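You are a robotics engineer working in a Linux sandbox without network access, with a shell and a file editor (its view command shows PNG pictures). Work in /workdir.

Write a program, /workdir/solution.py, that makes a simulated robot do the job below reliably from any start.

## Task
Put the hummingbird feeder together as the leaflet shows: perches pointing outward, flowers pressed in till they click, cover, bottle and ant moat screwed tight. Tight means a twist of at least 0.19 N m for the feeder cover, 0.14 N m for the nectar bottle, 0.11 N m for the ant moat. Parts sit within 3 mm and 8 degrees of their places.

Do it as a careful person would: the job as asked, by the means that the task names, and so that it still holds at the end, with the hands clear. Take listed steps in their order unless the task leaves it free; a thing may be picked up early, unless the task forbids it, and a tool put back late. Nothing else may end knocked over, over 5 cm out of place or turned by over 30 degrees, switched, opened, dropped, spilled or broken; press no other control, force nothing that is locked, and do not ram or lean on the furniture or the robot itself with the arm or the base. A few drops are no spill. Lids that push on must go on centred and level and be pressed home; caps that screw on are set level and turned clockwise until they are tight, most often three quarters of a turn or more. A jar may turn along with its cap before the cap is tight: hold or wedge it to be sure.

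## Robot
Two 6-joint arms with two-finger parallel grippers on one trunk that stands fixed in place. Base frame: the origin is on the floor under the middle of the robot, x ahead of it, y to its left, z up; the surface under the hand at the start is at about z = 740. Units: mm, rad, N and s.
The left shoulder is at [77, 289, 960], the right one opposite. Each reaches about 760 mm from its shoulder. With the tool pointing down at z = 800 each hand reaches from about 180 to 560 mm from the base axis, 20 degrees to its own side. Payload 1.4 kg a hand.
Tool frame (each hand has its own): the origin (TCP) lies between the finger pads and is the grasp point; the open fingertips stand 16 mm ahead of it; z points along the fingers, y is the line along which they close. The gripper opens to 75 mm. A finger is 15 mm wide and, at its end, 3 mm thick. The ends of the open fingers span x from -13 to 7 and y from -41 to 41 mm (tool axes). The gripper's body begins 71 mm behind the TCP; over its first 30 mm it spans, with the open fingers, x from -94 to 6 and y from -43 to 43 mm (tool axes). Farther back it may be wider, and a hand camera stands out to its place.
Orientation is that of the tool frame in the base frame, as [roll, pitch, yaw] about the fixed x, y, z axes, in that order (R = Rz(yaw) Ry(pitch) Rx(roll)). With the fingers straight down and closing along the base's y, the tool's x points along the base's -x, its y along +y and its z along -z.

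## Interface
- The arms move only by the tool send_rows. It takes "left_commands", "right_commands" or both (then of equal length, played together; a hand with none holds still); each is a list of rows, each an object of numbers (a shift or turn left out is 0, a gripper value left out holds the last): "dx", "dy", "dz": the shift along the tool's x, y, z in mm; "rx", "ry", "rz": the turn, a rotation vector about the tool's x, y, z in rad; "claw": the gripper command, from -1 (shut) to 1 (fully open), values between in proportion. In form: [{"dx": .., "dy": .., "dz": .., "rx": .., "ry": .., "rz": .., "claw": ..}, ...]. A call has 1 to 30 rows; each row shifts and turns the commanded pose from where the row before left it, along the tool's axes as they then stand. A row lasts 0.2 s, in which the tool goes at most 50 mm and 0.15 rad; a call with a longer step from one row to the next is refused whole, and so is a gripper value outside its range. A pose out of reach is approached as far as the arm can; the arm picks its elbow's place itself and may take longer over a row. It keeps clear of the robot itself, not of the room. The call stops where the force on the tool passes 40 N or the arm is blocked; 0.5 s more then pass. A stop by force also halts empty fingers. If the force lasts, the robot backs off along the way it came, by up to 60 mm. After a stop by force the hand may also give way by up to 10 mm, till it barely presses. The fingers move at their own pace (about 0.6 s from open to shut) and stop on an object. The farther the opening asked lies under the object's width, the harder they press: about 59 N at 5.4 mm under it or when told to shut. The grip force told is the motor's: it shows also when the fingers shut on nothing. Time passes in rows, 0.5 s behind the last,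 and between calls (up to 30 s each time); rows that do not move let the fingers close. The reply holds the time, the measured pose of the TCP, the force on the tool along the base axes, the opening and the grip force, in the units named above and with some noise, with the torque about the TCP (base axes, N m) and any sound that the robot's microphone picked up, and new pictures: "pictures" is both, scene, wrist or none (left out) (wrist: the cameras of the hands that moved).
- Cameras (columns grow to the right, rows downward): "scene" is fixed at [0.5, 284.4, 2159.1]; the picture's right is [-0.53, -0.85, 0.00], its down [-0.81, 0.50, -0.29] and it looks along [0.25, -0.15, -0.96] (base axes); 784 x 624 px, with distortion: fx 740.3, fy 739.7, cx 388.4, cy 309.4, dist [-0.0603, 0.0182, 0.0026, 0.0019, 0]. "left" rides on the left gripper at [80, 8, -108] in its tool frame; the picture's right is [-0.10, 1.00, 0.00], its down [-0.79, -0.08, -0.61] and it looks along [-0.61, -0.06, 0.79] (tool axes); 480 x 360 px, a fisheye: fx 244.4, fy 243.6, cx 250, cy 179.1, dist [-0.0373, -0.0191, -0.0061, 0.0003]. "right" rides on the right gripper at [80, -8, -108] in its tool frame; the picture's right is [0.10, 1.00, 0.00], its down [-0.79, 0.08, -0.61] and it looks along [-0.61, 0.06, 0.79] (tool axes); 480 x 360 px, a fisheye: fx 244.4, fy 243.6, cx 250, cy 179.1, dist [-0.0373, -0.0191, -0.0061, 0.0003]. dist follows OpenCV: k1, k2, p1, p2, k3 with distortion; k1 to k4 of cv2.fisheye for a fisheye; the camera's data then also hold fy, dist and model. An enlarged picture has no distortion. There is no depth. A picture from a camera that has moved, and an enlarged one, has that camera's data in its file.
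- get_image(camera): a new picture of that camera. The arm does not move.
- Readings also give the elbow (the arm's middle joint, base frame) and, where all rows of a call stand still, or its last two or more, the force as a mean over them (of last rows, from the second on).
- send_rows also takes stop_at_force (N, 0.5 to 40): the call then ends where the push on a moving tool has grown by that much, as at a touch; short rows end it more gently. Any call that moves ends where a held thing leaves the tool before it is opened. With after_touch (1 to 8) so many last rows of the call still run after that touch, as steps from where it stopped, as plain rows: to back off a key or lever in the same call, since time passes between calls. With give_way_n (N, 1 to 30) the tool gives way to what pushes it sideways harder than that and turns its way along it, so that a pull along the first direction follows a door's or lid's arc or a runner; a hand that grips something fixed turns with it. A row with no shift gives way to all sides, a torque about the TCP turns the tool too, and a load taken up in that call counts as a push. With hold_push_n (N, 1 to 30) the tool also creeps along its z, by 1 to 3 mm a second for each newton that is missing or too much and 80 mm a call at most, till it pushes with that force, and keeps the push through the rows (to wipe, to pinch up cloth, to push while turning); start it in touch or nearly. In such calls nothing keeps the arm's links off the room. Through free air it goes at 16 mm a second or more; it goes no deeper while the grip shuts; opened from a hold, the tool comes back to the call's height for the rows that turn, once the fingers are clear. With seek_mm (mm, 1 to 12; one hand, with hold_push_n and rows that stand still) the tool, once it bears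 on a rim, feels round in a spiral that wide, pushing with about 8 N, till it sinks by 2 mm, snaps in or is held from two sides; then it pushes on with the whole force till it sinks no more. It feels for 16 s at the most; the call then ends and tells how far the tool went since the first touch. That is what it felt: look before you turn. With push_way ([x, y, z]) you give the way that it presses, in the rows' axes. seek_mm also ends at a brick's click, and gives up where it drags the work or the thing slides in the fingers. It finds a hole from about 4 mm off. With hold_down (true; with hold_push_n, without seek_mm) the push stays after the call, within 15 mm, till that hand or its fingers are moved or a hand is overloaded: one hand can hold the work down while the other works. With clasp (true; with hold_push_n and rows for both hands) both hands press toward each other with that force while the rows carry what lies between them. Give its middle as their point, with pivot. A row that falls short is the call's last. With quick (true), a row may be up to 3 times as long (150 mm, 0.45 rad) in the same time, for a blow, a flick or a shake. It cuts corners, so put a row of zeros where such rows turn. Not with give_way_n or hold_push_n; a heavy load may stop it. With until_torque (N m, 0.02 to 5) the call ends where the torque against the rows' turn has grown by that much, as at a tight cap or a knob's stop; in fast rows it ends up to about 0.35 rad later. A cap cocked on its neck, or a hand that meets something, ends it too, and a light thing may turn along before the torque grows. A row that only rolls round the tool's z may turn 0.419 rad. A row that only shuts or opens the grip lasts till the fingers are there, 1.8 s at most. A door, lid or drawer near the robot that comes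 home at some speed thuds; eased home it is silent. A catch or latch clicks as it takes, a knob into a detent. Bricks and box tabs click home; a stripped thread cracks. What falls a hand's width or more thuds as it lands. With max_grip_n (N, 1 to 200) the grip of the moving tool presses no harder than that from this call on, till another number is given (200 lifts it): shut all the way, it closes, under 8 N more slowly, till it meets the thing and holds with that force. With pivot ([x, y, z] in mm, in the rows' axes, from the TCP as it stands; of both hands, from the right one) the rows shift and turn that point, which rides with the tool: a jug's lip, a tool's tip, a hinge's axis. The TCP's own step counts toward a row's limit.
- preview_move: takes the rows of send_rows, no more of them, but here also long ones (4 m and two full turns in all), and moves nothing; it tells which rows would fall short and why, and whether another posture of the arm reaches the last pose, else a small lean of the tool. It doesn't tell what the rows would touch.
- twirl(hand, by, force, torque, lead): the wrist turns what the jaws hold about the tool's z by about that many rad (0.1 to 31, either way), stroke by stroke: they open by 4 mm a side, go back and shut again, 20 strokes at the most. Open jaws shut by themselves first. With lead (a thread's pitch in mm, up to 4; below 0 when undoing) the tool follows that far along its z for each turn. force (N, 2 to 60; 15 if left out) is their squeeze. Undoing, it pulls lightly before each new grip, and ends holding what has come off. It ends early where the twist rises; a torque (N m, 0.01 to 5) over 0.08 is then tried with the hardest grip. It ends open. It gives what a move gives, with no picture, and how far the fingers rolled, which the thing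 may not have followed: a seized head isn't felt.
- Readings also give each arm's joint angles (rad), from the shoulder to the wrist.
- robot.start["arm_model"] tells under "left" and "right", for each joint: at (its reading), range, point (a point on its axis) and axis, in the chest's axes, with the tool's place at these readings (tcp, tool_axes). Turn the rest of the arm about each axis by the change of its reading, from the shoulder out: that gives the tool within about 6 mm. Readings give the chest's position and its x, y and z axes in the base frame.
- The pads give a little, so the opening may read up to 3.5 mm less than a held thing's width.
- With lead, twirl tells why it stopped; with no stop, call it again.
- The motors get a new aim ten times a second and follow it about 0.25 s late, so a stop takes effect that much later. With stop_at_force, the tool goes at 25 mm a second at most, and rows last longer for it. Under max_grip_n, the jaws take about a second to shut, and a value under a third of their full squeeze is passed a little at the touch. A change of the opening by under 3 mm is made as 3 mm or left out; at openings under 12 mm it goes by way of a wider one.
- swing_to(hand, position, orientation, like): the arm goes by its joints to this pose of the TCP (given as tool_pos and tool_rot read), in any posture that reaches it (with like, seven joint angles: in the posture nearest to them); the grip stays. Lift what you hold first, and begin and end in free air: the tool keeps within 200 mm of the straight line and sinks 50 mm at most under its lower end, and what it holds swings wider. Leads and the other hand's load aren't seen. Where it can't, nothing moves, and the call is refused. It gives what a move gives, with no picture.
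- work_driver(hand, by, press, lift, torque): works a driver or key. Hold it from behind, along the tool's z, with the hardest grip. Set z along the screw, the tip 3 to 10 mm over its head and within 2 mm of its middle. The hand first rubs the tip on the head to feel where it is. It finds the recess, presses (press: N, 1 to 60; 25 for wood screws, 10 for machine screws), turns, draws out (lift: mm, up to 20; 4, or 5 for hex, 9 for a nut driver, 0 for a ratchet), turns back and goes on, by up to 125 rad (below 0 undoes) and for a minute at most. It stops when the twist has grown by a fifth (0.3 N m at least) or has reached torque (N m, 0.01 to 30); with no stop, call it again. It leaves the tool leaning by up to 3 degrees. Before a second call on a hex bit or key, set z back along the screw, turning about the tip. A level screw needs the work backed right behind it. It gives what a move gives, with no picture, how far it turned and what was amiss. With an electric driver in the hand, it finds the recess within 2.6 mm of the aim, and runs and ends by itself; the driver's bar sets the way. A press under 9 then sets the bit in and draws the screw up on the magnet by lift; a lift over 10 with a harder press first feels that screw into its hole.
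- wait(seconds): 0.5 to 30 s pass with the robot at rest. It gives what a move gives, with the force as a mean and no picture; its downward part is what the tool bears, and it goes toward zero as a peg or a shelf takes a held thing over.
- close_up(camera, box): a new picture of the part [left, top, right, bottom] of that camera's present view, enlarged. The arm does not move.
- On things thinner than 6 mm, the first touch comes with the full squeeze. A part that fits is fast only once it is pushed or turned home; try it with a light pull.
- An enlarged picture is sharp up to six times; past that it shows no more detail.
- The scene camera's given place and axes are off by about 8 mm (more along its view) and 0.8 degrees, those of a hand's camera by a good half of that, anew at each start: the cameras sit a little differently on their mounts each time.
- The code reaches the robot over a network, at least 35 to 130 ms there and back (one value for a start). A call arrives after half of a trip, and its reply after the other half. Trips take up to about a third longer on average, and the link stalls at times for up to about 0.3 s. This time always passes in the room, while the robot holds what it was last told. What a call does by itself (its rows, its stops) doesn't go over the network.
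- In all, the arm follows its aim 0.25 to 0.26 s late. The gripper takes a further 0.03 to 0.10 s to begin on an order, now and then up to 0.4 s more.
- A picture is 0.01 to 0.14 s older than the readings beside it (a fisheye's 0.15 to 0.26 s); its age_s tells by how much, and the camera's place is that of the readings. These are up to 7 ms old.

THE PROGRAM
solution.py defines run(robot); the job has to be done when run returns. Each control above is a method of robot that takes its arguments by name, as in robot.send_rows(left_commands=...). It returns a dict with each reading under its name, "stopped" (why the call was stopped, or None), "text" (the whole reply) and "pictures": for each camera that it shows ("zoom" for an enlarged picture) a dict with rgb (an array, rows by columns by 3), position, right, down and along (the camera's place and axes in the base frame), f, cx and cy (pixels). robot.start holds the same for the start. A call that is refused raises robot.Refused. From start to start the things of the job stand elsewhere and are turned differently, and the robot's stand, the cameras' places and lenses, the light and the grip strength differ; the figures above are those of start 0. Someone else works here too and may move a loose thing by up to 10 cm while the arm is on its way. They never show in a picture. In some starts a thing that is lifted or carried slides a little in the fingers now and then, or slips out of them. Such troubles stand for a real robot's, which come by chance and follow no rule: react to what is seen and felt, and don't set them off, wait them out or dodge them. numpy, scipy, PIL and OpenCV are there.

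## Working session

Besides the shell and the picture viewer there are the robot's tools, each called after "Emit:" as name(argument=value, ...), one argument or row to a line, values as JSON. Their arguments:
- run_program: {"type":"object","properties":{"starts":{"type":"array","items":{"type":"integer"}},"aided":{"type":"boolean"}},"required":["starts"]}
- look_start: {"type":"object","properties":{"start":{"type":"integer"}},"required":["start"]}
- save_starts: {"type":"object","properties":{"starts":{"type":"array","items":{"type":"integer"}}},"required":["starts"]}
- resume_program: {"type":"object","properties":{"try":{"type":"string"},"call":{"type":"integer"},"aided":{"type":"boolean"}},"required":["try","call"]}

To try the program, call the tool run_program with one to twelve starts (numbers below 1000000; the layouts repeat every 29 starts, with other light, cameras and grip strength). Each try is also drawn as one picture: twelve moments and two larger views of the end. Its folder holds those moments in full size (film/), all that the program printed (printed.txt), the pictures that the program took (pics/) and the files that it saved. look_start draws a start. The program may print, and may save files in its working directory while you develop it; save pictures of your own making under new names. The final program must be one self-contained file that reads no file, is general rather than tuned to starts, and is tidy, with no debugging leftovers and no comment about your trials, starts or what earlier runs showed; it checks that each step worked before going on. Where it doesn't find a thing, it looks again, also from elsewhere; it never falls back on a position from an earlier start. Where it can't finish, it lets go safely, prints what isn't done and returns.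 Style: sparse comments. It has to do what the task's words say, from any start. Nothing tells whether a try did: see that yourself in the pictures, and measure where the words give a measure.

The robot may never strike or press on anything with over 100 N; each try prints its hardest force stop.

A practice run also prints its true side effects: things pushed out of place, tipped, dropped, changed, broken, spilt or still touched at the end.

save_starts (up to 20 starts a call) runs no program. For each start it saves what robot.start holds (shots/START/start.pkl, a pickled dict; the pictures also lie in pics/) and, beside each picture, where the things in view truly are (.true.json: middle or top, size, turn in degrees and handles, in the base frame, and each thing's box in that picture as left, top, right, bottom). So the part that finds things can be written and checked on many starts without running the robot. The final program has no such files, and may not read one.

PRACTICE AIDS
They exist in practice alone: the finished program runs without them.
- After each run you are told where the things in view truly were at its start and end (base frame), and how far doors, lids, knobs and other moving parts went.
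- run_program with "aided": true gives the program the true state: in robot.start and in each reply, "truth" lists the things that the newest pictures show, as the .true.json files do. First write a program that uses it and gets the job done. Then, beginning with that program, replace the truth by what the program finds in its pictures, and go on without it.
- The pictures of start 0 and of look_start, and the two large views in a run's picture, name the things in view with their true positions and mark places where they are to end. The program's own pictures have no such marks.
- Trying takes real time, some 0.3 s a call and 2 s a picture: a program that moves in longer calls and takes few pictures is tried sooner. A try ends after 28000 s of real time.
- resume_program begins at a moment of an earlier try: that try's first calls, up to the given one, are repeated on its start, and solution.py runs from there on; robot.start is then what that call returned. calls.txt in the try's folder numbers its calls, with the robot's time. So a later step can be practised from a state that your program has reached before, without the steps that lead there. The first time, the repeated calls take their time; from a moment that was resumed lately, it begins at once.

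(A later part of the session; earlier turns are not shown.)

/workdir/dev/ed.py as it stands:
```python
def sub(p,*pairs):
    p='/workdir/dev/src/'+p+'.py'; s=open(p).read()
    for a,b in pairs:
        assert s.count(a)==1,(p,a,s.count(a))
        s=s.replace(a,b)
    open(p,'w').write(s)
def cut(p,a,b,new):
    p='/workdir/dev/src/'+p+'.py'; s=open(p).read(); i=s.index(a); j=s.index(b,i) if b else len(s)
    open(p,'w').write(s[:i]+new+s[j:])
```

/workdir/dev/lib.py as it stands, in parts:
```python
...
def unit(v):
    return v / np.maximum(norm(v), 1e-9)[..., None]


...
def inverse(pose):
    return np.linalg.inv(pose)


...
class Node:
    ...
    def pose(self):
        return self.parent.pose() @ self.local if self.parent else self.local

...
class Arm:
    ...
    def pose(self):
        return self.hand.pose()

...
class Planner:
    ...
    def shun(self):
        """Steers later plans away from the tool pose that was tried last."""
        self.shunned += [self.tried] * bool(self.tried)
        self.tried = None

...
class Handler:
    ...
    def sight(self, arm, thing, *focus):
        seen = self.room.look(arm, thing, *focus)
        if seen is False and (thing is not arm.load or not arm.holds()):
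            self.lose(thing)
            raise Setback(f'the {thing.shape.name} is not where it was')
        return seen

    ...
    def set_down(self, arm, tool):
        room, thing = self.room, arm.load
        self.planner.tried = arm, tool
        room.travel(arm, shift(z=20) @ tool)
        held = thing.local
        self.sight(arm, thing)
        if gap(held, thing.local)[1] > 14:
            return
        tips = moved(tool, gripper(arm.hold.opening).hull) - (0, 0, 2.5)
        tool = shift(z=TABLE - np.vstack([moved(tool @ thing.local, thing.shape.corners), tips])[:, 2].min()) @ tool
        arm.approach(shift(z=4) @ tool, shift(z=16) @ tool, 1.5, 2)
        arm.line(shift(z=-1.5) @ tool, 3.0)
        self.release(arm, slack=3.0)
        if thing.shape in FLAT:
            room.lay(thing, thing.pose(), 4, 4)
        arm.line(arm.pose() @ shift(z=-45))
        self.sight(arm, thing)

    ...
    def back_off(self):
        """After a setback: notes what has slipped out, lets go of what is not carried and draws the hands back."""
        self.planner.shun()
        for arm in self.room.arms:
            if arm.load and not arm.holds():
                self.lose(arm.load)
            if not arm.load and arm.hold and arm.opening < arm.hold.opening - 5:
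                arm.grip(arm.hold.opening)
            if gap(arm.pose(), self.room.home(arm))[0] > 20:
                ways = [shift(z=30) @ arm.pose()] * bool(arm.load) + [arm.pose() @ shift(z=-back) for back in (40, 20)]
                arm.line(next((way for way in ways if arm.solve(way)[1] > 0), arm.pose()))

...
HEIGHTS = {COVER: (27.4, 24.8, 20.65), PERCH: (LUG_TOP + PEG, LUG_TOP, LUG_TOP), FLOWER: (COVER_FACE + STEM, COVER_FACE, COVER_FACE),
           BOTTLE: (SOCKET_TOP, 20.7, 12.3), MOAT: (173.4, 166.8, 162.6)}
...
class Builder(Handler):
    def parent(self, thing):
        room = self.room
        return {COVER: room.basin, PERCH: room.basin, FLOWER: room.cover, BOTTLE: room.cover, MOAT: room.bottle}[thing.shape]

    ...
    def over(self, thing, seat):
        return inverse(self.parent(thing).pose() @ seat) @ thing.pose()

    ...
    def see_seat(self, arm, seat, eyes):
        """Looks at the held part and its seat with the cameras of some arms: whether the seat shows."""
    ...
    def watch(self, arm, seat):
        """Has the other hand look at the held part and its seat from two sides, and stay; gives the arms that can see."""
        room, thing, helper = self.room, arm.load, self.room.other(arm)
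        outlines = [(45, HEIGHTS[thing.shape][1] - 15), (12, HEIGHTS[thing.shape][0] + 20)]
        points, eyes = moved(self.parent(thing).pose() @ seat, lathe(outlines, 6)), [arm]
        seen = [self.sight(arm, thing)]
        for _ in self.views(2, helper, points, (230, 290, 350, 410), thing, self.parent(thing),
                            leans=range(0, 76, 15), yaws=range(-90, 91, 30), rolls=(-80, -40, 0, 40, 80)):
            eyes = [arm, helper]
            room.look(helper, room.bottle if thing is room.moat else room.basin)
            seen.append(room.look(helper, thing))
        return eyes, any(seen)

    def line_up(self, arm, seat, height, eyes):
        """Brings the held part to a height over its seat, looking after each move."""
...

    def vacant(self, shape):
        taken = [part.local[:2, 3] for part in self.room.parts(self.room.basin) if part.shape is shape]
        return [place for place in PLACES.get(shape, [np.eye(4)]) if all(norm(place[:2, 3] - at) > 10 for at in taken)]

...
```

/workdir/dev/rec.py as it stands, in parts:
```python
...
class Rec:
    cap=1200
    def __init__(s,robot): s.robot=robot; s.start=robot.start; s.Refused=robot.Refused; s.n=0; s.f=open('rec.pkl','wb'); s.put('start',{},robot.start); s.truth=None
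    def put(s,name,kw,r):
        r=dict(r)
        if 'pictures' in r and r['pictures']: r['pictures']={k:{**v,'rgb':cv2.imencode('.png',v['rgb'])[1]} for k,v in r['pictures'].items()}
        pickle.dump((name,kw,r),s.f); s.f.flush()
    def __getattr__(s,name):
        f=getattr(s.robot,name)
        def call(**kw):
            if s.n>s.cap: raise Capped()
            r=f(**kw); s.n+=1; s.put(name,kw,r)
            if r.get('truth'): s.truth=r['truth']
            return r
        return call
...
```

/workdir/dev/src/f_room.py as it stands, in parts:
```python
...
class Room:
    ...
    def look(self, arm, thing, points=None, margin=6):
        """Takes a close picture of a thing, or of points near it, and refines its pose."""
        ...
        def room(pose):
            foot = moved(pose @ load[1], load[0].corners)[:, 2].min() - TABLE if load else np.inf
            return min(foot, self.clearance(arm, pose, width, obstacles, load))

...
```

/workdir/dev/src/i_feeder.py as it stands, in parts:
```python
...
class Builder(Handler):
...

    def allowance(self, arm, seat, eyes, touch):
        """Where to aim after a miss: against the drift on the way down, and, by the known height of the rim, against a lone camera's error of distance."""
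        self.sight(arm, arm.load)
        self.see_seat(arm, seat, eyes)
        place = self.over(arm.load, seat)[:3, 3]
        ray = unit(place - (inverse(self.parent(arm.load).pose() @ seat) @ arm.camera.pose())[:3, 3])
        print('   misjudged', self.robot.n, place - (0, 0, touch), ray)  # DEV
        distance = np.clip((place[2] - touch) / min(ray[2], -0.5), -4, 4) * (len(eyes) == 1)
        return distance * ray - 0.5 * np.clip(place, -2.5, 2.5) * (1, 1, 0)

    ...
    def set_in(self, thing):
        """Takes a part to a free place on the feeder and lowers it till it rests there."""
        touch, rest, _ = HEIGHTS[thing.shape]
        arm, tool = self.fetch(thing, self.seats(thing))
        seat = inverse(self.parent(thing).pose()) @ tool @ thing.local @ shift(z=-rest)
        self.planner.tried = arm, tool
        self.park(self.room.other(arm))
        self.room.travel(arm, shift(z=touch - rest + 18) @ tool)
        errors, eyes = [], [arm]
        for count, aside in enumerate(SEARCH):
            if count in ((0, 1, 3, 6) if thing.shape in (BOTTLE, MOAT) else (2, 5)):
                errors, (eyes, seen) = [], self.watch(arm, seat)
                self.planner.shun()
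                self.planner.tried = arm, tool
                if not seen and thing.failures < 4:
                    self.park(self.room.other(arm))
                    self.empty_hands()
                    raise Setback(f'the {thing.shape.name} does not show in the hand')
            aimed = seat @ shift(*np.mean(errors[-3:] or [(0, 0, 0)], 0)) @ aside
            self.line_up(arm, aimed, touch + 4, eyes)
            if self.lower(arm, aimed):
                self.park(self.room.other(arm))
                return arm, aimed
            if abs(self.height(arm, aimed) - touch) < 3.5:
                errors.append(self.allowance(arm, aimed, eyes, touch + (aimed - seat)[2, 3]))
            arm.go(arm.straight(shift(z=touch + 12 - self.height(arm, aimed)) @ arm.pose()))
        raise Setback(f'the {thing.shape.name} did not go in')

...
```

```bash
cd /workdir/dev; python - <<'E'
from ed import *
cut('i_feeder','    def allowance(self','    def vacant(self','''    def allowance(self, arm, seat, aimed, eyes):
        """Where to aim after a miss: against the drift on the way down, and against a lone camera's error of distance."""
        thing = arm.load
        self.sight(arm, thing)
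        self.see_seat(arm, seat, eyes)
        place, drift = self.over(thing, seat)[:3, 3], self.over(thing, aimed)[:3, 3] * (1, 1, 0)
        ray = unit(place - (inverse(self.parent(thing).pose() @ seat) @ arm.camera.pose())[:3, 3])
        print('   misjudged', self.robot.n, place - (0, 0, HEIGHTS[thing.shape][0]), drift, ray)  # DEV
        distance = np.clip((place[2] - HEIGHTS[thing.shape][0]) / min(ray[2], -0.5), -4, 4) * (len(eyes) == 1)
        return distance * ray - 0.5 * np.clip(drift, -2.5, 2.5)

''')
sub('i_feeder',('self.allowance(arm, aimed, eyes, touch + (aimed - seat)[2, 3])','self.allowance(arm, seat, aimed, eyes)'),
("""                self.planner.shun()
                self.planner.tried = arm, tool
""","""                self.planner.tried = arm, tool
"""),
("""            seen.append(room.look(helper, thing))
        return eyes""","""            seen.append(room.look(helper, thing))
        if helper in eyes:
            self.planner.shun()
        return eyes"""))
E
sed -i 's/cap=1200/cap=1700/' rec.py; python build.py; grep -n "def allowance" -A 14 lib.py; cat ed.py; cat b15; cat src/f_room.py
```

```text
2020:    def allowance(self, arm, seat, aimed, eyes):
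2021-        """Where to aim after a miss: against the drift on the way down, and against a lone camera's error of distance."""
2022-        thing = arm.load
2023-        self.sight(arm, thing)
2024-        self.see_seat(arm, seat, eyes)
2025-        place, drift = self.over(thing, seat)[:3, 3], self.over(thing, aimed)[:3, 3] * (1, 1, 0)
2026-        ray = unit(place - (inverse(self.parent(thing).pose() @ seat) @ arm.camera.pose())[:3, 3])
2027-        print('   misjudged', self.robot.n, place - (0, 0, HEIGHTS[thing.shape][0]), drift, ray)  # DEV
2028-        distance = np.clip((place[2] - HEIGHTS[thing.shape][0]) / min(ray[2], -0.5), -4, 4) * (len(eyes) == 1)
2029-        return distance * ray - 0.5 * np.clip(drift, -2.5, 2.5)
2030-
2031-    def vacant(self, shape):
2032-        taken = [part.local[:2, 3] for part in self.room.parts(self.room.basin) if part.shape is shape]
2033-        return [place for place in PLACES.get(shape, [np.eye(4)]) if all(norm(place[:2, 3] - at) > 10 for at in taken)]
2034-
def sub(p,*pairs):
    p='/workdir/dev/src/'+p+'.py'; s=open(p).read()
    for a,b in pairs:
        assert s.count(a)==1,(p,a,s.count(a))
        s=s.replace(a,b)
    open(p,'w').write(s)
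def cut(p,a,b,new):
    p='/workdir/dev/src/'+p+'.py'; s=open(p).read(); i=s.index(a); j=s.index(b,i) if b else len(s)
    open(p,'w').write(s[:i]+new+s[j:])
#!/bin/bash
export OMP_NUM_THREADS=1
(python t15.py 0 1 2 3 4 5 6 7 8 9 10 11 12 13 14 > /tmp/a.txt 2>&1 &  python t15.py 15 16 17 18 19 20 21 22 23 24 25 26 27 28 > /tmp/b.txt 2>&1; wait); cat /tmp/a.txt /tmp/b.txt | sed -E 's#/[0-9]+##g; s/ f1//g; s/ p1//g; s/arcs \[[0-9, ]*\]//' | cut -c1-220
# ---------------------------------------------------------------- the room

def turns(tilts, step, spins=(0,), top=360):
    return [turn(Z, yaw) @ turn(Y, lean) @ turn(Z, spin) for lean in tilts
            for yaw in (np.arange(0, top, step) if lean % 180 else [0]) for spin in spins]


FLAT = (BASIN, COVER, BOARD, BLOCK)
PERCH_REST = 27.0
LIKELY = {BASIN: turns([0], 0, range(0, 72, 6)), COVER: turns([0], 0, range(0, 72, 12)),
          BOARD: turns([0], 0, range(0, 180, 6)), BLOCK: turns([0], 0, range(0, 180, 9)),
          PERCH: [turn(Z, yaw) @ turn(Y, pitch) @ turn(X, roll) for yaw in range(0, 360, 10)
                  for pitch, roll in ((PERCH_REST, 0), (0, 0), (-16, 73), (-16, -73), (5, 180))],
          FLOWER: turns((0, 22, 45, 68, 90, 124, 150, 180), 20, (0, 24, 48)),
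          BOTTLE: turns((0, 90), 5), MOAT: turns((0, 80, 100), 12, range(0, 180, 45))}
USUAL_TILT = {BASIN: 0, COVER: 0, BOARD: 0, BLOCK: 0, PERCH: PERCH_REST, FLOWER: 0, BOTTLE: 90, MOAT: 90}
ANY_WAY, ALL_ROUND = turns(range(0, 181, 20), 20, range(0, 360, 24)), turns([0], 0, range(0, 360, 6))
AREAS = {BASIN: (3000, 24000), COVER: (3000, 20000), BOARD: (7000, 48000), BLOCK: (2000, 14000),
         PERCH: (110, 1500), FLOWER: (110, 1200), MOAT: (450, 3600), BOTTLE: (150, 9000)}
SLIDES = np.array([(x, 0, z, 0, pitch, 0) for x, z in ((0, 0), (4, 0), (-4, 0), (0, 4), (0, -4)) for pitch in (-12, 0, 12)])
FLIPS = {shape: shift(z=waist) @ turn(X, 180) @ shift(z=-waist) for shape, waist in ((BOTTLE, 95.4), (FLOWER, 1.3))}
CHEST = Convex(box((0, 171), (-425, 425), (700, 880)))


class Room:
    """What is known of the things on the table, and how to look at them and move among them."""

    def __init__(self, robot):
        self.robot, self.estimate = robot, Estimate()
        self.arms = [Arm(robot, side, self.estimate) for side in SIDE]
        data = robot.start['pictures']['scene']
        self.scene = Camera(self.estimate, 'scene', data, None, given_pose(data), variance(6, 6, 12, 0.7, 0.7, 0.7))
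        shapes = [BASIN, COVER, BOARD, BLOCK, BOTTLE, MOAT] + [PERCH] * 5 + [FLOWER] * 5
        self.things = [Thing(self.estimate, shape) for shape in shapes]
        self.footprints, self.hints = [], []
        self.basin, self.cover, self.board, self.block, self.bottle, self.moat = self.things[:6]

    def known(self, *without):
        return [thing for thing in self.things if thing.known and self.root(thing).known and thing not in without]

    def holder(self, thing):
        return next((arm for arm in self.arms if arm.load is thing), None)

    def other(self, arm):
        return self.arms[arm is self.arms[0]]

    # Pictures

    def snap(self, camera, box=None):
        if box is None:
            data = self.robot.get_image(camera=camera.name)['pictures'][camera.name]
        else:
            data = self.robot.close_up(camera=camera.name, box=box)['pictures']['zoom']
        return Picture(data, camera, camera.balance)

    def zoom(self, camera, points, margin):
        """An enlarged picture that shows these points with a margin around them."""
        lens, seen = camera.lens, moved(inverse(camera.pose()), points)
        pixels, rim_width = lens.pixels(seen), (30 * lens.fisheye, 0)
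        low, high = np.clip([pixels.min(0), pixels.max(0)], 0, lens.size)
        scale = lens.focal[0] / norm(seen).mean()
        side = np.clip((high - low).max() + 2 * margin * scale, max(lens.size[0] / 7, 87 * scale), 300)
        corner = np.clip((low + high - side) / 2, rim_width, lens.size - rim_width - side)
        return self.snap(camera, [int(v) for v in (*corner, *(corner + side))])

    def around(self, camera, *without):
        view = inverse(camera.pose())
        return ([(thing.shape, view @ thing.pose()) for thing in self.known(*without)]
                + [(gripper(arm.opening), view @ arm.pose()) for arm in self.arms])

    def find_fingers(self, arm):
        """Finds where the camera truly sits on its hand, from the open fingers in its picture."""
        shape = Shape('fingers', 'black', fingers(arm.opening, ((0, 3), (2, 4)), 0))
        roots = Shape('roots', 'black', fingers(arm.opening + 1, ((3, 5), (4, 7))))
        picture = self.zoom(arm.camera, moved(arm.pose(), shape.corners[shape.corners[:, 2] > -15]), 22)
        poses = [inverse(MOUNT[arm.side]) @ shift(x, y, z) for x in (-5, 5) for y in (-5, 5) for z in (-5, 5)]
        spread = variance(6, 6, 6, 0.2, 0.2, 0.2)
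        best = max((Match(shape, picture, pose, spread, [(roots, pose)], 30) for pose in poses),
                   key=lambda match: match.merit)
        best = Match(shape, picture, frame(poses[0][:3, :3], best.pose[:3, 3]), spread, [(roots, best.pose)], 8)
        print('fingers', arm.side, round(best.score, 2), best.merit, untwist(inverse(best.pose) @ inverse(MOUNT[arm.side])))  # DEV
        if best.score > 0.7:
            arm.camera.local = inverse(best.pose)
        return best.score > 0.7

    def doubt(self, thing, slack):
        """Covariance for a thing that may have been pushed by about slack."""
        if thing.shape in FLAT and thing.parent is None:
            return variance(slack, slack, 0, 0, 0, slack)
        return variance(slack, slack, slack, 2 * slack, 2 * slack, 2 * slack)

    def root(self, thing):
        return self.root(thing.parent) if isinstance(thing.parent, Thing) else thing

    def parts(self, thing):
        return [part for part in self.things if part is not thing and self.root(part) is thing]

    def accept(self, camera, thing, match):
        helping = bool(camera.arm and self.other(camera.arm).load)
        for slack in (0, 2, 10):
            self.estimate.loosen(self.root(thing), self.doubt(self.root(thing), slack))
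            news, surprise = self.estimate.weigh(camera, thing, match, bearing=helping)
            if surprise < 35:
                break
        self.last = surprise, slack, match.score, match.merit  # DEV
        self.estimate.update(*news)

    def track(self, picture, thing, thorough=True):
        """Refines a thing's pose from a picture: True if it shows about where expected, None if it may, else False."""
        pose, _, spread = self.estimate.expect(picture.camera, thing)
        spread = 4 * spread + variance(1, 1, 1, 1, 1, 1)
        scale = picture.focal[0] / norm(pose[:3, 3])
        reach = np.clip(scale * np.sqrt(np.trace(spread[:3, :3])), 6, 26)
        others = self.around(picture.camera, thing)
        self.last = 'hidden' and 0  # DEV
        if pose[2, 3] < 30 or len(outline(thing.shape, pose, picture, others)[0]) < 22:
            return None
        match = Match(thing.shape, picture, pose, spread, others, reach)
        wide, in_hand = variance(3, 3, 3, 6, 6, 6), thorough and self.holder(thing)
        for good, slides in ((0.78, SLIDES), (0.5, SLIDES * (3, 1, 3, 1, 0.5, 1)), (0.5, SLIDES * (2, 1, 2, 1, 2.2, 1))):
            if in_hand and match.score < good:
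                hand = pose @ inverse(thing.local)
                slid = max((Match(thing.shape, picture, hand @ twist(slide) @ thing.local, wide, others, 26) for slide in slides),
                           key=lambda match: match.merit)
                match = slid if slid.score > match.score + 0.1 and slid.merit > match.merit + 6 else match
        if thorough and thing.shape in FLIPS and self.root(thing) is thing:
            flipped = Match(thing.shape, picture, match.pose @ FLIPS[thing.shape], wide, others, 10)
            if flipped.merit > match.merit + 10 and flipped.score > 0.7:
                print('   flipped', thing.shape.name, match.merit, flipped.merit)  # DEV
                thing.hang(thing.parent, picture.camera.pose() @ flipped.pose, wide)
                match = flipped
        self.last = match.score, match.merit  # DEV
        needed = 0.45 if in_hand else 0.55 if thing.parent else 0.65 if thing.shape.rings else 0.73
        if match.score < needed or match.hits < 22:
            return None if match.score > 0.42 else False
        self.accept(picture.camera, thing, match)
        return True

    def floors(self, thing, eye, place):
        """Heights of the surfaces that a thing may lie on, if it is seen towards a place."""
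        floors = [TABLE]
        for other in self.known() if thing.shape not in FLAT else ():
            pose, core = other.pose(), other.shape.core
            if other.shape in FLAT and core.entry(moved(inverse(pose), eye), (place - eye)[None] @ pose[:3, :3])[0] < np.inf:
                floors.append(pose[2, 3] + core.high[2])
        return floors

    def recognise(self, picture, thing, place, lenience=0.0, ways=None):
        """The best match of a loose thing near a place, searched over the ways that it may lie."""
        shape, eye, parts = thing.shape, picture.camera.pose(), self.parts(thing)
        whole = shape.carrying([(part.shape, inverse(thing.pose()) @ part.pose(), part.fitted) for part in parts])
        others, last = self.around(picture.camera, thing, *parts), inverse(eye) @ thing.pose()
        spread = variance(20, 20, 20, 2, 2, 10) if shape in FLAT else variance(20, 20, 20, 12, 12, 12)

        def unmoved(match):
            return thing.known and shape not in FLAT and alike(shape.nearest(match.pose, last), last)

        def worth(match):
            return match.merit - 4 * (abs(tilt(eye @ match.pose) - USUAL_TILT[shape]) > 6) + 12 * unmoved(match)

        matches = [Match(whole, picture, last, spread, others, 12)] if thing.known else []
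        for floor in self.floors(thing, eye[:3, 3], place):
            poses = []
            for way in ways or (ALL_ROUND if parts else LIKELY[shape]):
                pose = shape.resting(way, place, floor)
                rise = (moved(pose, shape.centre)[2] - place[2]) / (eye[2, 3] - place[2])
                poses.append(inverse(eye) @ shift(*(rise * (eye[:3, 3] - place))[:2]) @ pose)
            poses = [pose for pose in poses if moved(pose, shape.centre)[2] > 40]
            matches += search(whole, picture, poses, spread, others) if poses else []
        if not matches:
            return None
        best = max(matches, key=worth)
        if shape in FLIPS:
            best = max(best, Match(whole, picture, best.pose @ FLIPS[shape], spread, others, 10), key=worth)
        if (thing.known or parts) and best.score > 0.5:
            twins = shape.nearest(best.pose, last) @ shape.symmetries[:None if parts else 1]
            matches = [Match(whole, picture, pose, spread, others, 3) for pose in twins]
            best = max(matches, key=lambda match: match.merit + 8 * (match is matches[0]))
        foot = moved(eye @ best.pose, shape.corners)[:, 2].min() - TABLE
        doubt = 12 + 0.04 * norm(best.pose[:3, 3])
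        self.last = best.score, best.merit, foot  # DEV
        needed = 0.6 if parts else 0.65 if shape.rings or unmoved(best) else 0.75 - lenience
        if best.score > needed and best.merit > 20 - 80 * lenience and -doubt < foot < doubt + 35 * (shape not in FLAT):
            return best

    def adopt(self, camera, thing, match):
        """Takes a match as the thing's pose, afresh unless it agrees with what was known."""
        pose = camera.pose() @ match.pose
        afresh = not thing.known or self.estimate.weigh(camera, thing, match)[1] > 60
        if afresh:
            if thing.shape in FLAT:
                self.lay(thing, pose, 50, 30)
            else:
                thing.hang(None, pose, variance(50, 50, 50, 30, 30, 30))
            thing.known = True
        self.accept(camera, thing, match)
        if afresh and thing.shape not in FLAT:
            self.rest(thing, camera)

    def lay(self, thing, pose, slack, swing):
        thing.hang(None, shift(z=TABLE - pose[2, 3]) @ levelled(pose), variance(slack, slack, 0.2, 0.05, 0.05, swing))

    def turned(self, picture, thing):
        """Finds how a part has turned on its seat."""
        pose, others = inverse(picture.camera.pose()) @ thing.pose(), self.around(picture.camera, thing)
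        best = max((Match(thing.shape, picture, pose @ turn(Z, angle), variance(1, 1, 2, 1, 1, 6), others, 14)
                    for angle in range(-36, 36, 8)), key=lambda match: match.merit)
        thing.local = thing.local @ turn(Z, untwist(inverse(pose) @ best.pose)[5])
        self.track(picture, thing)

    def rest(self, thing, camera):
        """A loose thing lies on the table, unless it is seen against something that could bear it."""
        eye, place = camera.pose()[:3, 3], thing.middle()
        height = place[2] - thing.corners()[:, 2].min()
        places = eye + np.outer((TABLE + height + np.array([0, 25]) - eye[2]) / (place - eye)[2], place - eye)
        for other in self.known():
            corners = moved(inverse(other.pose()), places) * (1, 1, 0) + (0, 0, 5)
            if other.shape in FLAT and other.shape.pieces[0].distance(corners, 20) < 10:
                return self.estimate.ground(thing, TABLE + 10, 8)
        self.estimate.ground(thing, TABLE, 0.7)

    def spots(self, picture, thing):
        """Places where a wide picture has the thing's colour and nothing known accounts for it."""
        shape, eye = thing.shape, picture.camera.pose()
        taken = np.zeros(picture.size[::-1], np.uint8)
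        for other, pose in self.around(picture.camera, thing):
            if other.colour == shape.colour:
                picture.paint(other.pieces, pose, taken)
        mask = picture.colour('ring' if shape.rings else shape.colour)[1].astype(np.uint8)
        mask &= 1 - cv2.dilate(taken, np.ones((9, 9)))
        if shape.rings:
            _, labels, stats, _ = cv2.connectedComponentsWithStats(mask)
            mask &= stats[labels, 2:4].max(-1) >= 12
            span = 45 * picture.focal[0] / (eye[2, 3] - TABLE)
            mask = cv2.morphologyEx(mask, cv2.MORPH_CLOSE, np.ones((int(span) | 1,) * 2))
        _, _, stats, centres = cv2.connectedComponentsWithStats(mask)
        places = []
        for area, centre in zip(stats[1:, cv2.CC_STAT_AREA], centres[1:]):
            ray = eye[:3, :3] @ picture.ray(centre) if area > 12 else np.zeros(3)
            if ray[2] < -0.4:
                run = (TABLE + min(shape.centre[2], 28) + 4 - eye[2, 3]) / ray[2]
                if AREAS[shape][0] < area * (run / picture.focal[0]) ** 2 < AREAS[shape][1]:
                    places.append(eye[:3, 3] + run * ray)
        return places

    def reach_of(self, place):
        return min(norm(place[:2] - arm.shoulder[:2, 3]) for arm in self.arms)

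    def discover(self, wide, things, lenience=0.0, limit=3):
        """Looks closely where a wide picture may show things."""
        failed = []
        for thing in things:
            places = [place for place in self.spots(wide, thing) if self.reach_of(place) < 790 and place[0] > 170
                      and not any(shape is thing.shape and norm(place - spot) < 8 for shape, spot in failed)]
            for place in sorted(places, key=self.reach_of)[:limit]:
                picture = self.zoom(wide.camera, place[None], thing.shape.radius * 1.25 + 12)
                match = self.recognise(picture, thing, place, lenience)
                if not match and wide.camera.arm and thing.shape in (PERCH, FLOWER, MOAT):
                    match = self.recognise(picture, thing, place, lenience, ANY_WAY)
                print('   discover', wide.camera.name, thing.shape.name, place.round(), np.round(self.last, 2), bool(match))  # DEV
                if match:
                    self.adopt(wide.camera, thing, match)
                    break
                failed.append((thing.shape, place))
        self.hints += failed

    def scan(self, things):
        """Searches the view of the scene camera; the pale bottle shows only in enlarged tiles."""
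        self.discover(self.snap(self.scene), [thing for thing in things if thing is not self.bottle])
        tiles = np.array([(x, y, TABLE + 40) for x in (370, 620) for y in (-500, -250, 0, 250, 500)], float)
        for place in sorted(tiles, key=lambda place: norm(place - (520, -250, TABLE))):
            if self.bottle in things and not self.bottle.known:
                self.discover(self.zoom(self.scene, place[None], 175), [self.bottle])

    def look(self, arm, thing, points=None, margin=6):
        """Takes a close picture of a thing, or of points near it, and refines its pose."""
        spread = self.estimate.expect(arm.camera, thing)[2]
        margin += min(50, 2 * np.sqrt(np.trace(spread[:3, :3])))
        picture = self.zoom(arm.camera, thing.corners() if points is None else points, margin)
        if arm.load not in (None, thing):
            self.estimate.loosen(arm.load, variance(0.15, 0.15, 0.15, *[9 / arm.load.shape.radius] * 3))
            self.track(picture, arm.load, thorough=False)
        seen = self.track(picture, thing)
        if thing is self.basin and self.cover.fitted:
            seen = max(seen, self.track(picture, self.cover), key=[None, False, True].index)
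        if not seen and thing.parent is None:
            match = self.recognise(picture, thing, thing.middle())
            if match:
                self.adopt(arm.camera, thing, match)
                seen = True
        print('   look', self.robot.n, arm.side, thing.shape.name, seen, np.round(self.last, 2), thing.middle().round(1), tilt(thing.pose()).round(1))  # DEV
        return seen

    def look_around(self, arm, thing):
        """Refines the poses of the things that lie close to one."""
        place = thing.middle()
        for other in self.known(thing, *self.parts(thing)):
            near = norm(moved(other.pose(), other.shape.surface) - place).min() < thing.shape.radius + 22
            if near and other.parent is None:
                self.track(self.zoom(arm.camera, place[None], thing.shape.radius + 60), other)
                print('   around', other.shape.name, np.round(self.last, 2))  # DEV

    # Room to move

    def ground(self):
        """Axes and bounds of the rectangle around all places where things were found: that much is table."""
        yaw = np.degrees(np.arctan2(*self.board.pose()[1::-1, 0])) if self.board.known else 0
        axes = turn(Z, 45 - (yaw + 45) % 90)[:2, :2]
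        points = np.vstack(self.footprints)[:, :2] @ axes.T
        return axes, points.min(0), points.max(0)

    def obstacles(self, arm, *without, parked=False):
        """Points on all that the arm may meet, the large solids, balls that fill the other arm, and the leaflet's least x."""
        other, things = self.other(arm), self.known(arm.load, *without)
        if not self.basin.known and self.parts(self.basin):
            things += [self.basin, *self.parts(self.basin)]
        pose = self.home(other) if parked else other.pose()
        points = [moved(thing.pose(), thing.shape.surface) for thing in things] + [moved(pose, gripper(other.opening).surface)]
        solids = [(thing.shape.core, inverse(thing.pose())) for thing in things if thing.shape.radius > 50]
        back = max([620] + [corners[:, 0].max() for corners in self.footprints])
        return np.vstack(points), solids, other.body(other.solve(pose)[0]), back

    def clearance(self, arm, pose, opening, obstacles, load=None, limit=25.0):
        """The least distance from the hand at a pose, and from a load (shape, pose in the hand), to anything."""
        points, solids, balls, back = obstacles
        hand = gripper(opening)
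        corners, body = moved(pose, hand.corners), arm.body(arm.solve(pose)[0])
        least = min(CHEST.distance(moved(pose, hand.surface), limit), corners[:, 2].min() - TABLE, body[:, 2].min() - 45 - TABLE,
                    (back + 35 + 0.2 * (corners[:, 2] - TABLE) - corners[:, 0]).min(),
                    norm(balls[:, None] - body).min() - 100, norm(balls[:, None] - corners).min() - 60,
                    *(solid.distance(moved(local, corners), limit) for solid, local in solids))
        high = points[points[:, 2] > body[-12:, 2].min() - 45 - limit]
        least = min(least, norm(high[:, None] - body[-12:]).min(initial=np.inf) - 45)
        for shape, place in [(hand, pose)] + ([(load[0], pose @ load[1])] if load else []):
            near = moved(inverse(place), points[np.square(points - moved(place, shape.centre)) @ np.ones(3) < (shape.radius + limit) ** 2])
            least = min([least] + [piece.distance(near, limit) for piece in shape.pieces])
        return least

    def raised(self, arm, pose, height):
        """A pose higher up, leaning or drawn in as far as the arm's reach demands."""
        inward = unit(arm.shoulder[:2, 3] - pose[:2, 3])
        for pull, lean in ((0, 0), (0, 8), (0, -8), (0.3, 0), (0, 16), (0, -16), (0.3, 16), (0.7, 0), (0.7, 25), (1.2, 0), (1.2, 35)):
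            tipped = twist(np.array([0, 0, 0, -inward[1], inward[0], 0]) * lean) @ pose
            via = frame(tipped[:3, :3], pose[:3, 3] + (*(pull * height * inward), height))
            if arm.solve(via)[1] > 2:
                return via
        return self.raised(arm, pose, height - 20) if height > 20 else pose

    def route(self, arm, goal, opening):
        """Tool poses from here to a goal: the lowest of some arches that stays clear, or else a detour."""
        obstacles, start = self.obstacles(arm), arm.pose()
        load = (arm.load.shape, arm.load.local) if arm.load else None
        width = max(opening, arm.opening)

        def room(pose):
            foot = moved(pose @ load[1], load[0].corners)[:, 2].min() - TABLE if load else np.inf
            return min(foot, self.clearance(arm, pose, width, obstacles, load))

        def detours():
            low, chance = min(start[2, 3], goal[2, 3]), np.random.default_rng(0)
            arches = []
            for height in (0, 25, 55, 90, 130, 180, 240, 300):
                arches.append([self.raised(arm, pose, max(0, low + height - pose[2, 3])) for pose in (start, goal)])
                yield arches[-1]
            for first, last in arches[::2]:
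                yield first, self.home(arm), last
            for first, last in arches * 25:
                middle = arm.true_pose(arm.solve(np.array([first, last]))[0].mean(0) + chance.normal(0, 22, 6))
                if best[0] < -3 and arm.solve(middle)[1] > 4:
                    yield first, middle, last

        ends, best = (room(start), room(goal)), (-np.inf, None)
        for vias in detours():
            path = self.sweep(arm, [start, *vias, goal], 22.0 if load else 32.0)
            spare = np.inf
            for pose in path:
                needed = min(16, *(0.6 * min(end, 15) - 1 + 0.2 * gap(pose, place)[0]
                                   for end, place in zip(ends, (start, goal))))
                spare = min(spare, room(pose) - needed)
                if spare < min(0, best[0]):
                    break
            if spare >= 0:
                return path
            best = max(best, (spare, path), key=lambda pair: pair[0])
        if best[0] < -8:
            raise NoWay('no clear way was found')
        return best[1]

    def sweep(self, arm, poses, pace):
        """Steps through poses by the joints, slowing down at each."""
        path = []
        for a, b in zip(poses, poses[1:]):
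            first, last = arm.solve(a)[0], arm.solve(b)[0]
            fine = arm.true_pose(np.linspace(first, last, 11))
            steps = np.array([gap(c, d) for c, d in zip(fine, fine[1:])]).max(0) * 10
            count = int(np.ceil(max(steps[0] / pace, steps[1] / 6.5) - 0.01))
            if count:
                strides = np.minimum(np.minimum(np.arange(count + 2), np.arange(count + 2)[::-1]), 2) + 1
                path += list(arm.true_pose(first + np.outer(np.cumsum(strides) / strides.sum(), last - first)))
        return path or poses[-1:]

    def travel(self, arm, goal, opening=None):
        arm.go(self.route(arm, goal, arm.opening if opening is None else opening), opening)
        if gap(arm.pose(), goal)[0] > 8:
            arm.go(arm.straight(goal))

    def home(self, arm):
        return pointing_down((270, 470 * SIDE[arm.side], 985), 35 * SIDE[arm.side], 10)

    def viewpoints(self, arm, place, distances, floor, leans=(-15, 0, 15, 30), yaws=(-60, -30, 0, 30, 60), rolls=(-40, 0, 40)):
        """Tool poses that show a place in the free part of the camera's picture."""
        heading = np.degrees(np.arctan2(*(place[:2] - arm.shoulder[:2, 3])[::-1]))
        sight = turn(X, 18)[:3, 2]
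        poses = []
        for distance, yaw, lean, roll in itertools.product(distances, yaws, leans, rolls):
            pose = pointing_down((0, 0, 0), heading + yaw, lean, roll)
            poses.append(shift(*(place - moved(pose @ arm.camera.local, distance * sight))) @ pose)
        poses = np.array(poses)
        return poses[(arm.solve(poses)[1] > 8) & (poses[:, 2, 3] > floor) & (poses[:, 0, 3] > 190)]

    def hidden(self, arm, poses, points, *without):
        """The share of the points that is hidden from an arm's camera at each of some tool poses."""
        other, eyes = self.other(arm), (poses @ arm.camera.local)[:, :3, 3]
        screens = [(thing.shape, thing.pose()) for thing in self.known(*without)] + [(gripper(other.opening), other.pose())]
        blocked = np.zeros((len(points), len(eyes)), bool)
        for row, point in zip(blocked, points):
            row |= (norm(np.cross(other.body()[:, None] - point, unit(eyes - point))) < 50).any(0)
            for piece in gripper(arm.opening).pieces:
                row |= piece.entry(arm.camera.local[:3, 3], np.einsum('ni,nij->nj', point - eyes, poses[:, :3, :3])) < 1
            for shape, pose in screens:
                for piece in shape.pieces:
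                    row |= piece.entry(moved(inverse(pose), point), (eyes - point) @ pose[:3, :3]) < 1
        return blocked.mean(0)
```

```bash
cd /workdir/dev; time ./b15; rm -rf /tmp/v048; cp -r src /tmp/v048
```

```text
0 [295 -82]  p2 p2R sp1 p2 b1 m1  16s
1 [369 -61]  p2 p2 b2 m1  5s
2 [291 -52]  p2 sp2 b2 m1  5s
3 [374 -36]  p2 p2 b1 m1  5s
4 [ 392 -119]  p2 p2 p2 f2R f2R b1!18 m1  107s
5 [ 337 -134]  p2 p2 b1 m1  4s
6 [302 -43]  p2 p2 sp2 p2 b1 m1  7s
7 [357 -47]  b1 m1  1s
8 [331 -55]  p2 p2 p2 p2 b1 m1  5s
9 [363 -55]  p2 p2 f2 b1 m1  12s
10 [342 -47]  p2 sp1 b1 m1  2s
11 [293 -82]  sp1 sp1 b1 m1  4s
12 [358 -43]  p2 p2 b2 m1  3s
13 [354 -43]  p2 p2 b2 m1  4s
14 [342 -53]  b1 m1  3s
15 [ 411 -112]  p2 p2 f2 b1 m1  11s
16 [ 430 -113]  p2R!26 p2R p2 p2 sf1!16!16 f2 b2 m1!14  28s
17 [ 395 -114]  p2 sp1 p2 f2 f2R sf1 b1 m1  48s
18 [351  47]  p2 sp1 b1 m1  2s
19 [338  54]  sp1 sp1 b1 m1  2s
20 [ 373 -131]  p2 sp1 p2 b1 m1  5s
21 [336 -70]  p2 p2 sp1 f2 b1 m1  13s
22 [ 440 -180]  p2 p2 sp2 p2 f2 f2 b2 m1  14s
23 [ 428 -138]  p2R!27 p2!17 f2R f2 f2 b2 m1  107s
24 [339 -50]  p2 p2 b2 m1  5s
25 [384 -87]  p2 p2 p2!16 f3 b1 m1  48s
26 [391 -83]  p2 p2!16 b1 m1  9s
27 [ 436 -174]  p2 p3 sp1 p3 f2 f2 f2 f2 b1 m1  24s
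28 [346 -98]  p2 p2 p2 f2 b2 m2  11s
real	5m36.230s
user	8m38.834s
sys	0m6.503s
```

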